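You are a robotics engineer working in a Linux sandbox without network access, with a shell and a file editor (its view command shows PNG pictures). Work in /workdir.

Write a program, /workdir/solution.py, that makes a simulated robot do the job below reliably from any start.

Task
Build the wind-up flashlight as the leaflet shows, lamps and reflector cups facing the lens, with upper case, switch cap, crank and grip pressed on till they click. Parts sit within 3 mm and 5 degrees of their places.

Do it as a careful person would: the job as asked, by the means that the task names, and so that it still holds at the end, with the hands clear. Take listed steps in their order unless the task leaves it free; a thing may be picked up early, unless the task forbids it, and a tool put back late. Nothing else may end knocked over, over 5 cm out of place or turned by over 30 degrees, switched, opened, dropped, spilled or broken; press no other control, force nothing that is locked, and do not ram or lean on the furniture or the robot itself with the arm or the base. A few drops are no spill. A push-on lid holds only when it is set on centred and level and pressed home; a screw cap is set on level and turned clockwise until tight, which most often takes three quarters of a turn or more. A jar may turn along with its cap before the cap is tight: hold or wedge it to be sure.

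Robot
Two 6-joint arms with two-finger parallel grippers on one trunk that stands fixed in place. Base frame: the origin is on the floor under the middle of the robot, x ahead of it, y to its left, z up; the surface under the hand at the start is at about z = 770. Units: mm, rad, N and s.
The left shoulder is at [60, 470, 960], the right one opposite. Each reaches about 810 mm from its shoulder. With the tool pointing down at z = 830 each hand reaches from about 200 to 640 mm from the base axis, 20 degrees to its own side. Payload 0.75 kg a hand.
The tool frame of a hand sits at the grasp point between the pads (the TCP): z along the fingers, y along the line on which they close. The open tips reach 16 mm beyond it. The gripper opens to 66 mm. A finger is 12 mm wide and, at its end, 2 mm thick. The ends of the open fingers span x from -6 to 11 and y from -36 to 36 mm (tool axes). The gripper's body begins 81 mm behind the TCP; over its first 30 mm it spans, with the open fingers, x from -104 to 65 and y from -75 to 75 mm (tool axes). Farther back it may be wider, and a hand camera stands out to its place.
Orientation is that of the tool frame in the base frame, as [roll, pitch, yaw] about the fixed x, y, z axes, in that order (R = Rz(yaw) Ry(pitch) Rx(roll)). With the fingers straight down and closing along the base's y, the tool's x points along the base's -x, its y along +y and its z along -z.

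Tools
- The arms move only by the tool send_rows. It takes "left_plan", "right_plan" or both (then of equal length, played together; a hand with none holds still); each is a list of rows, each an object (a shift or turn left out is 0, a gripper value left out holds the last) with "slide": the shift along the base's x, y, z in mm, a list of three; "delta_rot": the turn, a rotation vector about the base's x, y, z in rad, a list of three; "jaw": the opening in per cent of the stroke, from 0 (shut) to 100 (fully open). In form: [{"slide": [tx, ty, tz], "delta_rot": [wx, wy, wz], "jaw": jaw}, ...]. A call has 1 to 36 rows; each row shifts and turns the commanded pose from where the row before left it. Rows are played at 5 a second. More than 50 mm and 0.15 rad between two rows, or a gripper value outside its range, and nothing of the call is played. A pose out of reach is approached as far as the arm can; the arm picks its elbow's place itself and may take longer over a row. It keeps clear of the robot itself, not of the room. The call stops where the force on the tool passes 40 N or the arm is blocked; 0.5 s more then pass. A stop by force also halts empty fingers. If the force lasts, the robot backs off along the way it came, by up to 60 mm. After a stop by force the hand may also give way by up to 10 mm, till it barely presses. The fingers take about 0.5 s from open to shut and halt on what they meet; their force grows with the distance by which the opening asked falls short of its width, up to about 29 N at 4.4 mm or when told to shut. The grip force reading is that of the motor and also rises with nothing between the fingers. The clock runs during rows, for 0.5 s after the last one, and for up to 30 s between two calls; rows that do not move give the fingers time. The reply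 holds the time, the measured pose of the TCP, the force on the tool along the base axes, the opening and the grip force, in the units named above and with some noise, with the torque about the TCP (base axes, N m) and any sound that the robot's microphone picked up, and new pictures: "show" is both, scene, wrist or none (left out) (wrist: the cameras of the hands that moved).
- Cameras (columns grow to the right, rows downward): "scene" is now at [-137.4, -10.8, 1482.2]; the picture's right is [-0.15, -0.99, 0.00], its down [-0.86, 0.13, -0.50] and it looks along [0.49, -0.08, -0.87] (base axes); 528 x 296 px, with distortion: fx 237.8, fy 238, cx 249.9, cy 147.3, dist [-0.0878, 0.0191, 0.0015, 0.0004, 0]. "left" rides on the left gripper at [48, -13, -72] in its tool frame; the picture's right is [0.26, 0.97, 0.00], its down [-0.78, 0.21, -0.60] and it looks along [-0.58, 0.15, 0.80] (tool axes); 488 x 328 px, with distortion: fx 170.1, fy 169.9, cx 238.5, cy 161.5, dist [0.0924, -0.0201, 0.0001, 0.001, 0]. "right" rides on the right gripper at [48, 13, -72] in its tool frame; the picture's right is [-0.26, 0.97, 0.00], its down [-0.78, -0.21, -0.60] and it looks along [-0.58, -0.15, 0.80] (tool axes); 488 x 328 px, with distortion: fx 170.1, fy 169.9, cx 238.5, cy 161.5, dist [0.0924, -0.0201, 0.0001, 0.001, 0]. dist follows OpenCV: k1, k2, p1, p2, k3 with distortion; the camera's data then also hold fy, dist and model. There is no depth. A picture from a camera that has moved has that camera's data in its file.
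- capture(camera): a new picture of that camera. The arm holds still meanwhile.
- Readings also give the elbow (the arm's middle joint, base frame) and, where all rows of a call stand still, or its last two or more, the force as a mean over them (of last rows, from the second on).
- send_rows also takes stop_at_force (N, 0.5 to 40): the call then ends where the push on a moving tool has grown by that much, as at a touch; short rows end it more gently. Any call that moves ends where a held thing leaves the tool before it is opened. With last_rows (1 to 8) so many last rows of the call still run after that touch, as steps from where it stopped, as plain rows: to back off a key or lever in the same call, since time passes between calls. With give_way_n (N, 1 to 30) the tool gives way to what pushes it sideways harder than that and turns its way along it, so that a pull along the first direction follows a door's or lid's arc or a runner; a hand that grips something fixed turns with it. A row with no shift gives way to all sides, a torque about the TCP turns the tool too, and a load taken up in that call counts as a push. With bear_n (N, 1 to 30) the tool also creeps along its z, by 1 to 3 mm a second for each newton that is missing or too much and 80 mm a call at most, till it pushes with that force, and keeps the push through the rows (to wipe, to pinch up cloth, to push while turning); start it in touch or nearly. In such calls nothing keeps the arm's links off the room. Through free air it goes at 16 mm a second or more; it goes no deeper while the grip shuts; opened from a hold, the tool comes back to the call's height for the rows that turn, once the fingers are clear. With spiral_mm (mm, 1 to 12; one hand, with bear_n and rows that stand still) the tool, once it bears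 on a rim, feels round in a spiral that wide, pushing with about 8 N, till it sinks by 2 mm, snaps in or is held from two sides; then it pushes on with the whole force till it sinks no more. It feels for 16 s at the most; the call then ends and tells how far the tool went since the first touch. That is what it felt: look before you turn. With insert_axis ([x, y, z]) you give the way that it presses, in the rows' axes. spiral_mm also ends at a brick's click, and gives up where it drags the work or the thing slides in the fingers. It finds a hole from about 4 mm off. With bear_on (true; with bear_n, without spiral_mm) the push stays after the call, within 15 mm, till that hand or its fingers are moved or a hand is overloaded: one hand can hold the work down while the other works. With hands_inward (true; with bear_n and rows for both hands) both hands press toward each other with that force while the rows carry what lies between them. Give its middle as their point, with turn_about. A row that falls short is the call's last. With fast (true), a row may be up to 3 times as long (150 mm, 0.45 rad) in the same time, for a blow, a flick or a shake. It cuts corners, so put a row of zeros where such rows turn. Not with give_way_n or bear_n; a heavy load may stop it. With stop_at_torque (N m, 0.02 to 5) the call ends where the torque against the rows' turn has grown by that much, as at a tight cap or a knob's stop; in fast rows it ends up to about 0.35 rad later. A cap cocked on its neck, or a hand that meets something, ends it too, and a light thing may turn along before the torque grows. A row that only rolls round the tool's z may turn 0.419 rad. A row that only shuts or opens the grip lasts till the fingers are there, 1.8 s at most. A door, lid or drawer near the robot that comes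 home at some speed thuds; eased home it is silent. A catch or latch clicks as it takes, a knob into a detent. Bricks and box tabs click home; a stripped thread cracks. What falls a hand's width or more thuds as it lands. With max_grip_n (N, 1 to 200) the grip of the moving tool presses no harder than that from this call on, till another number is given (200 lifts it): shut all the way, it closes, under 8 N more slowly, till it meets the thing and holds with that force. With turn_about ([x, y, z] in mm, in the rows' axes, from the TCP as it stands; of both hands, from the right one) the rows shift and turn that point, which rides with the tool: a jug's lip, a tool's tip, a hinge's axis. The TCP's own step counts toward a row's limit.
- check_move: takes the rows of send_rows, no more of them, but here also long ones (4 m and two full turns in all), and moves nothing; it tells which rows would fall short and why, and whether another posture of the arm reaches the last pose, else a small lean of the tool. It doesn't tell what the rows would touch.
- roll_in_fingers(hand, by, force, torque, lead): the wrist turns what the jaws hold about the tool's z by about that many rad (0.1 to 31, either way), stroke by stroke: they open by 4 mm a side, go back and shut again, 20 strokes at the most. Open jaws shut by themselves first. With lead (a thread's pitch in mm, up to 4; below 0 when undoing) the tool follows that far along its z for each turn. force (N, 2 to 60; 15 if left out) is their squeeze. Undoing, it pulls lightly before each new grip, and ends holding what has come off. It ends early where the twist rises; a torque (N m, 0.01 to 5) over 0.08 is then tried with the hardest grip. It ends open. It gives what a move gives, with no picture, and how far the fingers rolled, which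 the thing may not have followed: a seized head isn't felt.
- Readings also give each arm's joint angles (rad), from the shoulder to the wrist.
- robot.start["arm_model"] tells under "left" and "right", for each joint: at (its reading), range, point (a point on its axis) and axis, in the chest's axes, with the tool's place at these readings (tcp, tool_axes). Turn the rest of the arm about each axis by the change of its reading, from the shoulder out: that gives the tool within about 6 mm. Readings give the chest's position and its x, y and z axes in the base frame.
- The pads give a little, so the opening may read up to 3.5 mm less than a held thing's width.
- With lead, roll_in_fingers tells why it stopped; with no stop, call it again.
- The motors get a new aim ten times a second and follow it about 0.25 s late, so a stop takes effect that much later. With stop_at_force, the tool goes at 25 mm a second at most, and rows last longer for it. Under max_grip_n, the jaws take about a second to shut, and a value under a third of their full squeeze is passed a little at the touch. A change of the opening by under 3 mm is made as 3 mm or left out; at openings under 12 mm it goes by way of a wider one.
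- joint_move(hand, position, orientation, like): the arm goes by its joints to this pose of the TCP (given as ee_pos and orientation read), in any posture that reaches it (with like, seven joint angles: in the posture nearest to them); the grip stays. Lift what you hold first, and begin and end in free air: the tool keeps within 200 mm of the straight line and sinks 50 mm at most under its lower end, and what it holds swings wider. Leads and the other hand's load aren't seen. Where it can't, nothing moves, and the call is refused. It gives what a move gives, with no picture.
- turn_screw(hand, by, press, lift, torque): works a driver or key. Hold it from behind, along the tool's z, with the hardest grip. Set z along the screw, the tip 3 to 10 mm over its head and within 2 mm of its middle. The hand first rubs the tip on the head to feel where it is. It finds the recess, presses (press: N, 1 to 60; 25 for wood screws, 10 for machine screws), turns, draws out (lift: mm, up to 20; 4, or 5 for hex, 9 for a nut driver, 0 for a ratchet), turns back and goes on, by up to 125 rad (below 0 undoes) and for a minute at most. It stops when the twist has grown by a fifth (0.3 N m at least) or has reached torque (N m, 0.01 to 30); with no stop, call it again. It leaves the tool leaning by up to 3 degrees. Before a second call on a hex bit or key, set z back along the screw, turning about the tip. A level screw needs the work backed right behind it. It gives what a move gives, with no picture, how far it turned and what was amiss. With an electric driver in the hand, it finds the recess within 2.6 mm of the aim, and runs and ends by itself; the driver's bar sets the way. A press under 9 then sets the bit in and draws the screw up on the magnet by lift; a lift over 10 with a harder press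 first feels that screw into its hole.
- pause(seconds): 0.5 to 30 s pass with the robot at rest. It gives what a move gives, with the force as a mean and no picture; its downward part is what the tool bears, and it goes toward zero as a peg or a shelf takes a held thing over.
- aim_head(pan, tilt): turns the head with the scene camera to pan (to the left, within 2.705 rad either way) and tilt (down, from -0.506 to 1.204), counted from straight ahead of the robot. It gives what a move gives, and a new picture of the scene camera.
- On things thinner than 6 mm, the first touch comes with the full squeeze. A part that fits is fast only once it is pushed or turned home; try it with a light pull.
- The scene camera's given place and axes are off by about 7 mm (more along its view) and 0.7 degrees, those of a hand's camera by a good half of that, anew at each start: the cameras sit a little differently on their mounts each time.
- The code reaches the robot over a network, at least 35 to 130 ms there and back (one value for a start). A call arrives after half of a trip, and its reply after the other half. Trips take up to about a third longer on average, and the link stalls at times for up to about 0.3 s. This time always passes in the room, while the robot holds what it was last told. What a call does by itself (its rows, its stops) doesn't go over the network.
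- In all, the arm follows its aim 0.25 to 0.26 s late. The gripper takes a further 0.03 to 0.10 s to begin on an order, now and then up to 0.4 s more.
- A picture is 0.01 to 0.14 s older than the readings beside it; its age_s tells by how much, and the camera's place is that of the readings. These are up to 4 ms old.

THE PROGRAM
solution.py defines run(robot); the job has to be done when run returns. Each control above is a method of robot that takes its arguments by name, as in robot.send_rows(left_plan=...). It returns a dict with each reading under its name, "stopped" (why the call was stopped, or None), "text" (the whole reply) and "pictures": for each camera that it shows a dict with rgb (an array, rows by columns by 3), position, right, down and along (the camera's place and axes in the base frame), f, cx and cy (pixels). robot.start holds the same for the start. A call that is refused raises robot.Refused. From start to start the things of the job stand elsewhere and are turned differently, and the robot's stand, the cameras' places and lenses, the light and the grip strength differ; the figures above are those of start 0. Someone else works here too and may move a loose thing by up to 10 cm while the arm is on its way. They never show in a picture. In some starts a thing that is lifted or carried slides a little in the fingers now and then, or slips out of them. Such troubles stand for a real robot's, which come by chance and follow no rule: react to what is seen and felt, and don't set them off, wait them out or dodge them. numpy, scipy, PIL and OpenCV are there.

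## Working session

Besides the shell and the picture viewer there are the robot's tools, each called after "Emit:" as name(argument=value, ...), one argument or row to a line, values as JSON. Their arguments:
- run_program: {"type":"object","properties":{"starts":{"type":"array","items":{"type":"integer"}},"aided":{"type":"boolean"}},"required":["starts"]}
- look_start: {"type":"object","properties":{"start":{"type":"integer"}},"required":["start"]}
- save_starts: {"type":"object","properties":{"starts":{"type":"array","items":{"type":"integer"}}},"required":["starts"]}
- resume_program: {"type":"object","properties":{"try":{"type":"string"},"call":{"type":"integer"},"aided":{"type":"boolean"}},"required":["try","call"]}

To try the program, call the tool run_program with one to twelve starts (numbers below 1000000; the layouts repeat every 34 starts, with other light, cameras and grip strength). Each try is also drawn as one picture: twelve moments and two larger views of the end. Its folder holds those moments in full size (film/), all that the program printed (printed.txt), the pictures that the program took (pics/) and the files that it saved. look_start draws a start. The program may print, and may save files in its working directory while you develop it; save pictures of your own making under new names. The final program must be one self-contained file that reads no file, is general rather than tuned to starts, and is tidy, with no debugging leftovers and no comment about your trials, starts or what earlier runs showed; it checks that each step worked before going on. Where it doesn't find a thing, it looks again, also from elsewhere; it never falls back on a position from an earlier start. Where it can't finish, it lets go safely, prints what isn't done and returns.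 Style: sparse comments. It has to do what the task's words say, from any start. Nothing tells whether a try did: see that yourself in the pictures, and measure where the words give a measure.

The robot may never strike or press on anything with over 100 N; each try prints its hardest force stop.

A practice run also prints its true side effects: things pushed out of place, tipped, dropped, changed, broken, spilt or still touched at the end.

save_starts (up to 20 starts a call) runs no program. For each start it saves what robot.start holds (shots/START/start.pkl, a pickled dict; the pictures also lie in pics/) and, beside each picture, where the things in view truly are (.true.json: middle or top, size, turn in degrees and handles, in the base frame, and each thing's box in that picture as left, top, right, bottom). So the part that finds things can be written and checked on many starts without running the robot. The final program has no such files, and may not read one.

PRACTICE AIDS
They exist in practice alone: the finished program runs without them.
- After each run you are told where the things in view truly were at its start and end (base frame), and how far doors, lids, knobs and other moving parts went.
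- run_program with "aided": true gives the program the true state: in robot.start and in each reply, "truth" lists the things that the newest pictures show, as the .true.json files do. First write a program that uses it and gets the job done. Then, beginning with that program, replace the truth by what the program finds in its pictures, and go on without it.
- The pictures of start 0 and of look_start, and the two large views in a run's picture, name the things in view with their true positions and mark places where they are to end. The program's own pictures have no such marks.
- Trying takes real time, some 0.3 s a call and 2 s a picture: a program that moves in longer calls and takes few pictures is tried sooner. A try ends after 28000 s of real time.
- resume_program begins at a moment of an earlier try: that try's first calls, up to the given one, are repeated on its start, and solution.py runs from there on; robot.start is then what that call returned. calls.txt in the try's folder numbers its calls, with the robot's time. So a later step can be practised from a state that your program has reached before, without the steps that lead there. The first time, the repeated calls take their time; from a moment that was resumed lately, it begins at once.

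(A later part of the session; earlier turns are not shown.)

View /workdir/v/a.png

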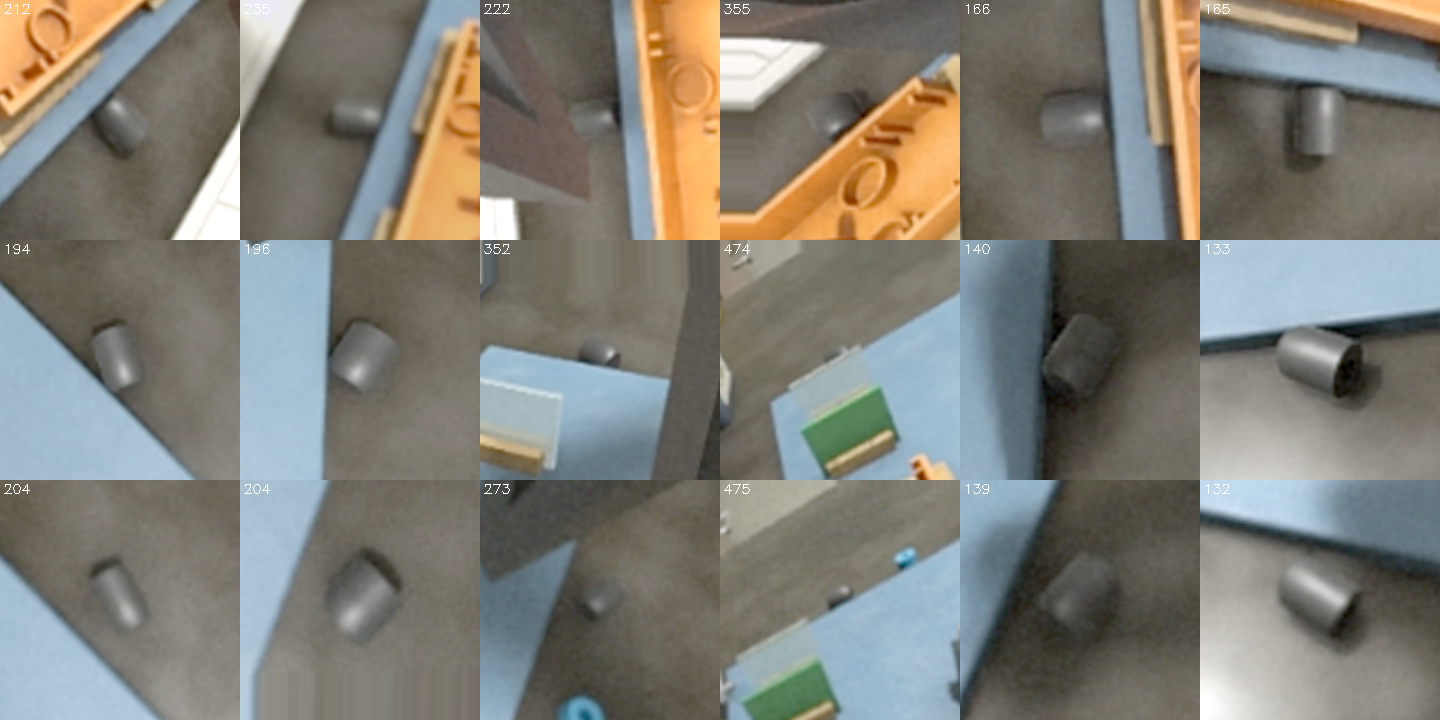

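```bash
cd /workdir; ls; wc -l src/*.py dev.py
```

```text
__pycache__
bench.pkl
boot.py
calib_bench.py
calib_bench2.py
calib_case.py
calib_finger.py
calib_parts.py
case_cal.pkl
crops.py
dev.py
findcase.py
kin.py
kinfit.py
layouts.json
lib0.py
mont.py
pics
pm.py
runs
shots
solution.py
src
src_old
start0
t1.py
t10.py
t11.py
t12.py
t13.py
t14.py
t15.py
t16.py
t17.py
t18.py
t19.py
t2.py
t20.py
t21.py
t22.py
t23.py
t24.py
t3.py
t4.py
t5.py
t6.py
t7.py
t8.py
t8b.py
t9.py
tab.py
up.py
v
xp.py
   81 src/a_geom.py
  126 src/b_shape.py
  277 src/c_view.py
  142 src/d_models.py
  112 src/e_kinematics.py
  182 src/f_arm.py
  237 src/g_plan.py
  119 src/h_search.py
  250 src/i_job.py
  143 dev.py
 1669 total
```

```bash
cd /workdir; cat src/a_geom.py src/b_shape.py src/c_view.py
```

```text
from copy import copy, deepcopy

import cv2
import numpy as np
from scipy.linalg import block_diag
from scipy.spatial.transform import Rotation

DEG = np.pi / 180
EX, EY, EZ = np.eye(3)


# ---------------------------------------------------------------- geometry

def norm(v):
    return float(np.linalg.norm(v))


def unit(v):
    v = np.asarray(v, float)
    return v / (np.linalg.norm(v, axis=-1, keepdims=True) + 1e-12)


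def rot(w):
    return cv2.Rodrigues(np.asarray(w, float))[0]


def rotvec(R):
    return Rotation.from_matrix(R).as_rotvec()


def frame(R=None, p=(0, 0, 0)):
    T = np.eye(4)
    if R is not None:
        T[:3, :3] = R
    T[:3, 3] = p
    return T


def shift(x=0.0, y=0.0, z=0.0):
    return frame(None, (x, y, z))


def turn(w):
    return frame(rot(w))


def inv(T):
    return frame(T[:3, :3].T, -T[:3, :3].T @ T[:3, 3])


def apply(T, X):
    return np.asarray(X, float) @ T[:3, :3].T + T[:3, 3]


def nudge(T, x):
    """T shifted by x[:3] and turned by x[3:] about its own origin, in outer axes."""
    return frame(rot(x[3:]) @ T[:3, :3], T[:3, 3] + x[:3])


def gap(A, B):
    """The nudge that takes B to A."""
    return np.r_[A[:3, 3] - B[:3, 3], rotvec(A[:3, :3] @ B[:3, :3].T)]


def align(a, b):
    """The shortest rotation that takes direction a to b."""
    a, b = unit(a), unit(b)
    axis = np.cross(a, b)
    if norm(axis) < 1e-9:
        axis = np.cross(a, EX if abs(a[0]) < 0.9 else EY)
    return rot(unit(axis) * np.arccos(np.clip(a @ b, -1, 1)))


def angle(a, b):
    return float(np.arccos(np.clip(unit(a) @ unit(b), -1, 1)))


def wrap(a):
    return (a + np.pi) % (2 * np.pi) - np.pi


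# ---------------------------------------------------------------- solid models

CORNERS = np.array([[x, y, z] for z in (0, 1) for y in (0, 1) for x in (0, 1)])
BLOCK_EDGES = np.array([(i, i + k) for k in (1, 2, 4) for i in range(8) if not i & k])
BLOCK_FACES = np.array([(0, 2, 6, 4), (1, 3, 7, 5), (0, 1, 5, 4), (2, 3, 7, 6), (0, 1, 3, 2), (4, 5, 7, 6)])
(VOID, TABLE, MAT, WOOD, ORANGE, STEEL, BRASS, GREEN, WHITE, YELLOW, RED, CYAN, BLACK, GREY, GLASS,
 HOLE, FINGER, MIRROR) = range(18)


def box(x, y, z, stuff):
    span = np.array([sorted(x), sorted(y), sorted(z)], float)
    return dict(corners=span[np.arange(3), CORNERS], stuff=stuff)


def rod(radius, z, stuff, at=(0, 0), bore=0.0, axes=None):
    """A cylinder or tube from z[0] to z[1] along the third of axes."""
    axes = np.eye(3) if axes is None else axes
    return dict(radius=radius, bore=bore, half=abs(z[1] - z[0]) / 2, stuff=stuff, axes=axes,
                centre=axes @ [at[0], at[1], (z[0] + z[1]) / 2])


class Shape:
    """A union of six-sided blocks and cylinders that can be ray-cast and gives its edges."""

    def __init__(self, pieces, step=2.0):
        self.pieces = pieces
        blocks = [p for p in pieces if 'corners' in p]
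        rods = [p for p in pieces if 'radius' in p]
        self.stuff = np.array([p['stuff'] for p in blocks + rods])
        self.corners = np.array([p['corners'] for p in blocks]).reshape(-1, 8, 3)
        quad = self.corners[:, BLOCK_FACES]
        normal = unit(np.cross(quad[:, :, 2] - quad[:, :, 0], quad[:, :, 3] - quad[:, :, 1]))
        middle = quad.mean(2)
        outward = ((middle - self.corners.mean(1, keepdims=True)) * normal).sum(-1, keepdims=True)
        self.normal = normal * np.sign(outward)
        self.offset = (self.normal * middle).sum(-1)
        self.radius, self.bore, self.half = (np.array([p[k] for p in rods], float) for k in ('radius', 'bore', 'half'))
        self.centre = np.array([p['centre'] for p in rods]).reshape(-1, 3)
        self.axes = np.array([p['axes'] for p in rods]).reshape(-1, 3, 3)
        self.points, self.tangents = self.fixed_edges(step)

    def fixed_edges(self, step):
        points, tangents = [], []

        def along(length, least):
            n = max(least, int(length / step))
            return (np.arange(n)[:, None] + 0.5) / n

        for a, b in self.corners[:, BLOCK_EDGES].reshape(-1, 2, 3):
            t = along(norm(b - a), 1)
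            points.append(a + t * (b - a))
            tangents.append(np.tile(unit(b - a), (len(t), 1)))
        for c, A, r0, r1, h in zip(self.centre, self.axes, self.radius, self.bore, self.half):
            for r, z in [(r, z) for r in (r0, r1) if r for z in (-h, h)]:
                t = 2 * np.pi * along(2 * np.pi * r, 12)
                points.append(c + r * (np.cos(t) * A[:, 0] + np.sin(t) * A[:, 1]) + z * A[:, 2])
                tangents.append(np.cos(t) * A[:, 1] - np.sin(t) * A[:, 0])
        self.runs = [along(2 * h, 1) * 2 - 1 for h in self.half]
        return np.vstack(points), np.vstack(tangents)

    def edges(self, eye):
        """Points and tangents of the sharp edges, and of the cylinders' outlines as seen from eye."""
        points, tangents = [self.points], [self.tangents]
        for c, A, r, h, t in zip(self.centre, self.axes, self.radius, self.half, self.runs):
            e = (eye - c) @ A
            spread = np.arccos(min(1.0, r / (np.hypot(e[0], e[1]) + 1e-9)))
            for a in np.arctan2(e[1], e[0]) + np.array([spread, -spread]):
                points.append(c + A @ [r * np.cos(a), r * np.sin(a), 0] + t * h * A[:, 2])
                tangents.append(np.tile(A[:, 2], (len(t), 1)))
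        return np.vstack(points), np.vstack(tangents)

    def distance(self, X):
        """About how far points are from the shape; below 0 inside it."""
        blocks = (np.einsum('pfi,ni->npf', self.normal, X) - self.offset).max(-1)
        local = np.einsum('npi,pij->npj', X[:, None] - self.centre, self.axes)
        rods = np.maximum(np.hypot(local[..., 0], local[..., 1]) - self.radius, np.abs(local[..., 2]) - self.half)
        return np.c_[blocks, rods].min(1)

    def cast(self, eye, rays):
        """For each ray: the parameter of its first hit (inf for none), the normal and the stuff there."""
        n = len(rays)
        every = np.arange(n)
        reach, normal, stuff = np.full(n, np.inf), np.zeros((n, 3)), np.zeros(n, int)
        if len(self.corners):
            slope = (self.normal.transpose(1, 0, 2) @ rays.T).astype(np.float32)
            t = (self.offset - self.normal @ eye).T[..., None].astype(np.float32) / (slope + 1e-12)
            entries = np.where(slope < 0, t, -1e9)
            enter, leave = entries.max(0), np.where(slope < 0, 1e9, t).min(0)
            enter[(enter > leave) | (enter < 0)] = np.inf
            k = enter.argmin(0)
            reach, stuff = enter[k, every].astype(float), self.stuff[k]
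            normal = self.normal[k, entries[:, k, every].argmax(0)]
        if len(self.radius):
            o = np.einsum('pi,pij->jp', eye - self.centre, self.axes)[..., None]
            d = self.axes.transpose(2, 0, 1) @ rays.T + 1e-12
            a = d[0] ** 2 + d[1] ** 2
            mid = -(o[0] * d[0] + o[1] * d[1]) / a
            rest = mid ** 2 - (o[0] ** 2 + o[1] ** 2) / a
            outer, inner = (np.sqrt(np.maximum(rest + r[:, None] ** 2 / a, 0)) for r in (self.radius, self.bore))
            level, thick = -o[2] / d[2], self.half[:, None] / np.abs(d[2])
            enter, leave = np.maximum(mid - outer, level - thick), np.minimum(mid + outer, level + thick)
            hollow = np.abs(enter - mid) < inner
            enter = np.where(hollow, mid + inner, enter)
            enter[(enter >= leave) | (enter < 0)] = np.inf
            k = enter.argmin(0)
            i = every[enter[k, every] < reach]
            k = k[i]
            reach[i], stuff[i] = enter[k, i], self.stuff[len(self.corners) + k]
            local = (o[:, k, 0] + reach[i] * d[:, k, i]).T
            flat = reach[i] == (level - thick)[k, i]
            local = unit(np.where(flat[:, None], local * EZ, local * [1, 1, 0]))
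            normal[i] = np.einsum('nij,nj->ni', self.axes[k], local * np.where(hollow[k, i], -1, 1)[:, None])
        return reach, normal, np.where(np.isfinite(reach), stuff, VOID)


def cast(bodies, rays):
    """First hits of rays from the origin on (shape, pose) pairs: depth, normal, stuff, index of the body."""
    n = len(rays)
    depth, normal, stuff, owner = np.full(n, 1e6), np.zeros((n, 3)), np.zeros(n, int), np.full(n, -1)
    for k, (shape, T) in enumerate(bodies):
        t, nrm, st = shape.cast(inv(T)[:3, 3], rays @ T[:3, :3])
        hit = t < depth
        depth[hit], normal[hit], stuff[hit], owner[hit] = t[hit], nrm[hit] @ T[:3, :3].T, st[hit], k
    return depth, normal, stuff, owner


# ---------------------------------------------------------------- pictures and model fitting

# For each stuff: its two log colour ratios, their spread, and its range of log brightness against the mat's.
LOOKS = {TABLE: (0.07, -0.14, 0.06, -2.2, -0.1), MAT: (-0.22, 0.14, 0.055, -1.4, 0.3), WOOD: (0.2, -0.43, 0.08, -1.5, 0.5),
         ORANGE: (0.58, -0.85, 0.13, -1.5, 0.5), STEEL: (-0.03, 0.0, 0.16, -2.0, 0.7), BRASS: (0.18, -0.65, 0.15, -1.7, 0.5),
         GREEN: (-0.56, -0.48, 0.12, -1.8, 0.3), WHITE: (0.02, -0.08, 0.08, -0.7, 0.8), YELLOW: (0.1, -0.95, 0.15, -1.2, 0.6),
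         RED: (0.92, -0.15, 0.12, -1.5, 0.4), CYAN: (-0.7, 0.2, 0.1, -1.3, 0.6), BLACK: (0.0, -0.03, 0.06, -2.6, 0.0),
         GREY: (0.01, -0.04, 0.06, -1.0, 0.7), GLASS: (-0.1, 0.02, 0.12, -0.9, 0.5), HOLE: (0.0, 0.0, 0.3, -3.0, 0.3),
         FINGER: (0.03, -0.09, 0.07, -2.6, -0.5), MIRROR: (-0.08, 0.0, 0.3, -2.5, 0.8)}
MAT_TONE = np.array([5.15, *LOOKS[MAT][:2]])


def tone(rgb):
    """Log brightness and two log colour ratios; shadows change only the first."""
    rgb = np.asarray(rgb, np.float32) + 12
    v = np.log(rgb)
    return np.stack([np.log((rgb[..., 0] + rgb[..., 1] + rgb[..., 2]) / 3), v[..., 0] - v[..., 1], v[..., 2] - v[..., 1]], -1)


def likeness(tones, stuff):
    """From 0 to 1: how well tones suit a stuff, in any shade and somewhat paler or deeper."""
    u, v, width, dark, bright = LOOKS[stuff]
    light = tones[..., 0] - float(MAT_TONE[0])
    depth = np.clip((tones[..., 1] * u + tones[..., 2] * v) / (u * u + v * v + 1e-6), 0.6, 1.35)
    off = ((tones[..., 1] - depth * u) ** 2 + (tones[..., 2] - depth * v) ** 2) / width ** 2
    return np.exp(-0.5 * (off + ((light - np.clip(light, dark, bright)) / 0.2) ** 2))


def white_balance(picture):
    """Gains that bring the blue mat, which must be in the picture, to its usual colour."""
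    tones = tone(cv2.blur(np.asarray(picture['rgb']), (3, 3)))
    blue = tones[(tones[..., 2] - tones[..., 1] > 0.16) & (tones[..., 1] < -0.08) & (tones[..., 2] > -0.08)]
    if len(blue) < 500:
        return None
    lit = blue[blue[:, 0] >= np.median(blue[:, 0])]
    off = MAT_TONE - np.median(lit, 0)
    return np.exp(1.08 * (np.array([off[1], 0, off[2]]) + off[0] - (off[1] + off[2]) / 3))


class View:
    """A picture without lens distortion. pose: the camera in the room; bodies: what rides with it."""
    ZOOM = 2
    maps = {}

    def __init__(self, picture, gains=1.0):
        rgb = np.asarray(picture['rgb'], np.uint8)
        self.h, self.w = rgb.shape[:2]
        self.f = float(picture['f'])
        self.c = np.array([picture['cx'], picture['cy']]) - 0.5
        key = (self.f, *self.c, self.h, self.w)
        if key not in self.maps:
            K = np.array([[self.f, 0, self.c[0]], [0, picture.get('fy', self.f), self.c[1]], [0, 0, 1]])
            ideal = np.array([[self.f, 0, self.c[0]], [0, self.f, self.c[1]], [0, 0, 1 / self.ZOOM]]) * self.ZOOM
            mx, my = cv2.initUndistortRectifyMap(K, np.array(picture.get('dist', np.zeros(5)), float), None, ideal,
                                                 (self.w * self.ZOOM, self.h * self.ZOOM), cv2.CV_32FC1)
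            inside = (mx > 1) & (mx < self.w - 2) & (my > 1) & (my < self.h - 2)
            self.maps[key] = mx, my, inside[::self.ZOOM, ::self.ZOOM]
        mx, my, self.inside = self.maps[key]
        self.fine = cv2.remap(rgb, mx, my, cv2.INTER_CUBIC, borderMode=cv2.BORDER_REPLICATE)
        self.gains = np.float32(gains)
        self.tones = tone(self.fine[::self.ZOOM, ::self.ZOOM] * self.gains)
        self.likenesses, self.slopes = {}, None
        axes = Rotation.from_matrix(np.array([picture[k] for k in ('right', 'down', 'along')]).T).as_matrix()
        self.pose = frame(axes, picture['position'])
        self.bodies = []

    def pixel(self, P):
        return P[..., :2] / np.maximum(P[..., 2:], 1e-3) * self.f + self.c

    def see(self, X):
        return self.pixel(apply(inv(self.pose), X))

    def rays(self, uv):
        uv = np.asarray(uv, float)
        return np.concatenate([(uv - self.c) / self.f, np.ones(uv.shape[:-1] + (1,))], -1)

    def on_plane(self, uv, z):
        d = self.rays(uv) @ self.pose[:3, :3].T
        return self.pose[:3, 3] + d * (z - self.pose[2, 3]) / np.minimum(d[..., 2:], -1e-3)

    def shows(self, uv):
        i = np.clip(np.rint(uv), 0, [self.w - 1, self.h - 1]).astype(int)
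        return self.inside[i[..., 1], i[..., 0]] & (np.abs(i - uv).max(-1) < 1)

    def sample(self, uv):
        m = (np.asarray(uv) * self.ZOOM).astype(np.float32)
        return cv2.remap(self.fine, m, None, cv2.INTER_LINEAR, borderMode=cv2.BORDER_REPLICATE) * self.gains

    def like(self, stuff):
        if stuff not in self.likenesses:
            self.likenesses[stuff] = likeness(cv2.GaussianBlur(self.tones, (3, 3), 0.6), stuff).astype(np.float16)
        return self.likenesses[stuff]

    def suits(self, stuff, uv):
        """The likeness at pixels uv, each row of them to its own stuff."""
        x, y = (np.clip(np.rint(uv[..., k]), 0, n - 1).astype(int) for k, n in enumerate((self.w, self.h)))
        result = np.ones(x.shape, np.float32)
        for s in set(stuff) - {VOID}:
            result[stuff == s] = self.like(s)[y[stuff == s], x[stuff == s]]
        return result


class Outline:
    """The edge points of a shape at pose T that a view shows, with the stuff on their two sides."""

    def __init__(self, view, shape, T, others=()):
        to_cam = inv(view.pose)
        C = to_cam @ T
        X, tangent = shape.edges(inv(C)[:3, 3])
        P = apply(C, X)
        index = np.flatnonzero((P[:, 2] > 20) & view.shows(view.pixel(P)))
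        P, tangent = P[index], tangent[index] @ C[:3, :3].T
        uv = view.pixel(P)
        run = tangent[:, :2] - P[:, :2] / P[:, 2:] * tangent[:, 2:]
        normal = unit(run) @ [[0, 1], [-1, 0]]
        bodies = [(shape, C)] + [(s, to_cam @ S) for s, S in others] + view.bodies
        sides = np.array([-0.12, 0.12])[:, None, None] * normal + uv
        depth, facing, stuff, owner = (a.reshape((2, len(uv)) + a.shape[1:])
                                       for a in cast(bodies, view.rays(sides.reshape(-1, 2))))
        on = (np.abs(depth - P[:, 2]) < 0.018 * P[:, 2]) & (owner == 0)
        step = np.abs(depth[0] - depth[1]) > 0.02 * P[:, 2]
        real = (stuff[0] != stuff[1]) | step | ((facing[0] * facing[1]).sum(-1) < 0.7)
        keep = on.any(0) & real & (depth.min(0) > 0.982 * P[:, 2]) & (np.linalg.norm(run, axis=1) > 0.25)
        flip = ~on[0]
        normal[flip] *= -1
        stuff = np.where(flip, stuff[::-1], stuff)
        self.view = view
        self.index, self.uv, self.normal = index[keep], uv[keep], normal[keep]
        self.X = X[self.index]
        self.inner, self.outer = stuff[:, keep]
        self.border = self.inner != self.outer
        self.length = (np.linalg.norm(run, axis=1) * view.f / P[:, 2])[keep]
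        if view.bodies and len(self.uv):
            near = self.uv + np.array([-2.0, 2.0])[:, None, None] * self.normal
            depth, _, stuff, _ = cast(view.bodies, view.rays(near.reshape(-1, 2)))
            hidden = (stuff == FINGER).reshape(2, -1) & (depth.reshape(2, -1) < P[keep, 2] + 3)
            self.only(~hidden.any(0) | (self.inner == FINGER))

    def only(self, keep):
        for k in ('index', 'uv', 'normal', 'X', 'inner', 'outer', 'border', 'length'):
            setattr(self, k, getattr(self, k)[keep])
        return self

    def agreement(self, uv):
        """How well the colours beside places uv (a row for each point) suit the point's two sides."""
        out = 1.5 * self.normal[:, None]
        inner, outer = self.view.suits(self.inner, uv - out), self.view.suits(self.outer, uv + out)
        return (0.2 + 0.8 * inner) * (0.35 + 0.65 * outer)

    def search(self, uv, reach):
        """Where the picture's edges lie along the normals from uv: offsets, and strengths from 0 to 1."""
        t = np.arange(-reach - 2, reach + 2.01, 0.5)
        line = uv[:, None] + t[:, None] * self.normal[:, None]
        aside = (self.normal @ [[0, 1], [-1, 0]])[:, None] * 0.9
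        rgb = sum(self.view.sample(line + s * aside) for s in (-1, 0, 1)) / 3
        change = tone(rgb)
        change = change[:, 3:] - change[:, :-3]
        colour = np.where(self.border, 2.5, 1.0)[:, None]
        power = np.sqrt(change[..., 0] ** 2 + colour ** 2 * (change[..., 1:] ** 2).sum(-1))
        sharp = np.linalg.norm(rgb[:, 3:] - rgb[:, :-3], axis=-1)
        t = (t[3:] + t[:-3])[1:-1] / 2
        mid = sharp[:, 1:-1]
        peak = (mid >= sharp[:, :-2]) & (mid > sharp[:, 2:])
        power = np.maximum(power[:, 1:-1], np.maximum(power[:, 2:], power[:, :-2]))
        strength = np.where(peak, power ** 2 / (power ** 2 + 0.15 ** 2), 0)
        strength = strength * self.agreement(uv[:, None] + t[:, None] * self.normal[:, None])
        merit = strength * np.sqrt(power) * np.exp(-0.5 * (t / (0.6 * reach + 0.3)) ** 2)
        k = merit.argmax(1)
        i = np.arange(len(k))
        a, b, c = sharp[i, k], sharp[i, k + 1], sharp[i, k + 2]
        return t[k] + 0.25 * np.clip((c - a) / (2 * b - a - c + 1e-6), -1, 1), strength[i, k]


def spread(shift_mm, turn_deg, axes=None):
    """The information matrix of a pose that is known to these sigmas, along the given axes."""
    sigma = np.r_[np.ones(3) * shift_mm, np.ones(3) * turn_deg * DEG]
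    A = np.kron(np.eye(2), np.eye(3) if axes is None else axes)
    return A @ np.diag(sigma ** -2.0) @ A.T


def edge_rows(outline, T):
    """Pixel places of an outline's points for the pose T, and their change along the normals with a nudge."""
    view = outline.view
    W = apply(T, outline.X)
    P = apply(inv(view.pose), W)
    n = outline.normal
    g = np.c_[n, -(n * P[:, :2]).sum(1) / P[:, 2]] * view.f / P[:, 2:] @ view.pose[:3, :3].T
    return view.pixel(P), np.c_[g, np.cross(W - T[:3, 3], g)]


class Fit:
    """Refines the pose of a shape so that its edges lie on those in the views, where bright things bloom a little."""

    def __init__(self, views, shape, T, info, others=(), reaches=(5, 3, 2, 1.5), prior=None, trust=0.3, bloom=0.4):
        prior = T if prior is None else prior
        self.info, self.score, self.count = info, 0.0, 0
        drawn, outlines = None, []
        for reach in reaches:
            if drawn is None or norm(gap(T, drawn) * [1, 1, 1, 25, 25, 25]) > 1.0:
                drawn = T
                outlines = [o for o in (Outline(v, shape, T, others) for v in views) if len(o.uv) > 3]
            if not outlines:
                break
            rows, offsets, strengths = [], [], []
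            for o in outlines:
                uv, J = edge_rows(o, T)
                offset, strength = o.search(uv, reach)
                rows.append(J)
                offsets.append(offset)
                strengths.append(strength)
            J, offset, strength = np.vstack(rows), np.concatenate(offsets), np.concatenate(strengths)
            worth = np.concatenate([np.where(o.border, 1.0, 0.4) * np.minimum(o.length, 1.5) for o in outlines])
            J = np.c_[J, np.concatenate([o.border for o in outlines])]
            known = block_diag(info, bloom ** -2.0)
            x, away = np.zeros(7), np.r_[gap(T, prior), 0]
            for width in np.array([1.0, 0.6, 0.4, 0.3, 0.25]) * reach:
                w = trust * worth * strength / (1 + ((offset - J @ x) / width) ** 2) ** 2 / (0.35 + 0.25 * reach) ** 2
                H = known + J.T @ (w[:, None] * J)
                x = np.linalg.solve(H, J.T @ (w * offset) - known @ away)
            self.info, self.bloom = H[:6, :6] - np.outer(H[6, :6], H[6, :6]) / H[6, 6], x[6]
            T = nudge(T, x[:6])
            self.miss = offset - J @ x
            self.hits = strength * np.exp(-0.5 * (self.miss / 0.6) ** 2)
            self.count, self.score = float(worth.sum()), float(worth @ self.hits / worth.sum())
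        self.T, self.outlines = T, outlines
        self.sigma = np.sqrt(np.diag(np.linalg.inv(self.info)))


def slide(outline, radius, step=1.5, count=1):
    """The best shifts of an outline across its picture, as (score, shift in pixels)."""
    view = outline.view
    if view.slopes is None:
        t = cv2.GaussianBlur(view.tones, (0, 0), 0.8) * np.float32([1, 2.5, 2.5])
        gx, gy = (cv2.Sobel(t, -1, 1 - k, k, scale=0.25) for k in (0, 1))
        xx, xy, yy = ((a * b).sum(-1) for a, b in ((gx, gx), (gx, gy), (gy, gy)))
        turns = [(np.float32(np.cos(a)), np.float32(np.sin(a))) for a in np.arange(8) * np.pi / 8]
        power = np.sqrt(np.abs([xx * c * c + 2 * xy * c * s + yy * s * s for c, s in turns]))
        power = np.maximum(power - 0.5 * np.roll(power, 4, 0), 0)
        view.slopes = (power / (power + 0.15) * view.inside).astype(np.float16)
    outline = copy(outline).only(np.linspace(0, len(outline.uv) - 1, min(len(outline.uv), 150)).astype(int))
    bins = np.rint(np.arctan2(outline.normal[:, 1], outline.normal[:, 0]) * 8 / np.pi).astype(int) % 8
    t = np.arange(-radius, radius + 0.01, step)
    uv = (outline.uv[:, None] + np.stack(np.meshgrid(t, t), -1).reshape(-1, 2)).astype(np.float32)
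    x, y = (np.clip(np.rint(uv[..., k]), 0, n - 1).astype(int) for k, n in enumerate((view.w, view.h)))
    worth = np.where(outline.border, 1.0, 0.3)
    score = (worth / worth.sum()) @ (view.slopes[bins[:, None], y, x] * outline.agreement(uv))
    score = score.reshape(len(t), len(t)).astype(np.float32)
    peaks = np.argwhere(score >= cv2.dilate(score, np.ones((3, 3))))
    best = sorted(peaks, key=lambda p: -score[p[0], p[1]])[:count]
    return [(float(score[i, j]), np.array([t[j], t[i]])) for i, j in best]


def hunt(views, shape, T, info, others=(), tries=1, prior=None):
    """A fit from a rough pose: it starts from several likely poses, each slid to where it suits a view best."""
    doubt = np.linalg.inv(info)
    draws = np.random.default_rng(0).multivariate_normal(np.zeros(6), doubt, tries)
    draws[0] = 0
    starts = []
    for k, x in enumerate(draws):
        S = nudge(T, x)
        outline = Outline(views[k % len(views)], shape, S, others)
        if len(outline.uv) < 8:
            continue
        middle = apply(S, outline.X.mean(0))
        to_cam = inv(outline.view.pose)
        P = apply(to_cam, middle)
        H = np.c_[np.eye(2), -P[:2] / P[2]] * outline.view.f / P[2] @ to_cam[:3, :3]
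        H = H @ np.c_[np.eye(3), np.cross(np.eye(3), middle - S[:3, 3]).T]
        blur = H @ doubt @ H.T
        radius = np.clip(3 * np.sqrt(np.linalg.eigvalsh(blur)[-1]), 3, 60)
        centre = -H @ x
        outline.uv = outline.uv + centre
        score, d = slide(outline, radius, max(1.5, radius / 16))[0]
        starts.append((score, nudge(S, doubt @ H.T @ np.linalg.solve(blur, d + centre))))
    starts = [S for _, S in sorted(starts, key=lambda s: -s[0])[:(tries + 3) // 4]] or [T]
    fits = [Fit(views, shape, S, info, others, (6, 4, 3, 2, 1.5), T if prior is None else prior) for S in starts]
    return max(fits, key=lambda f: f.score)
```

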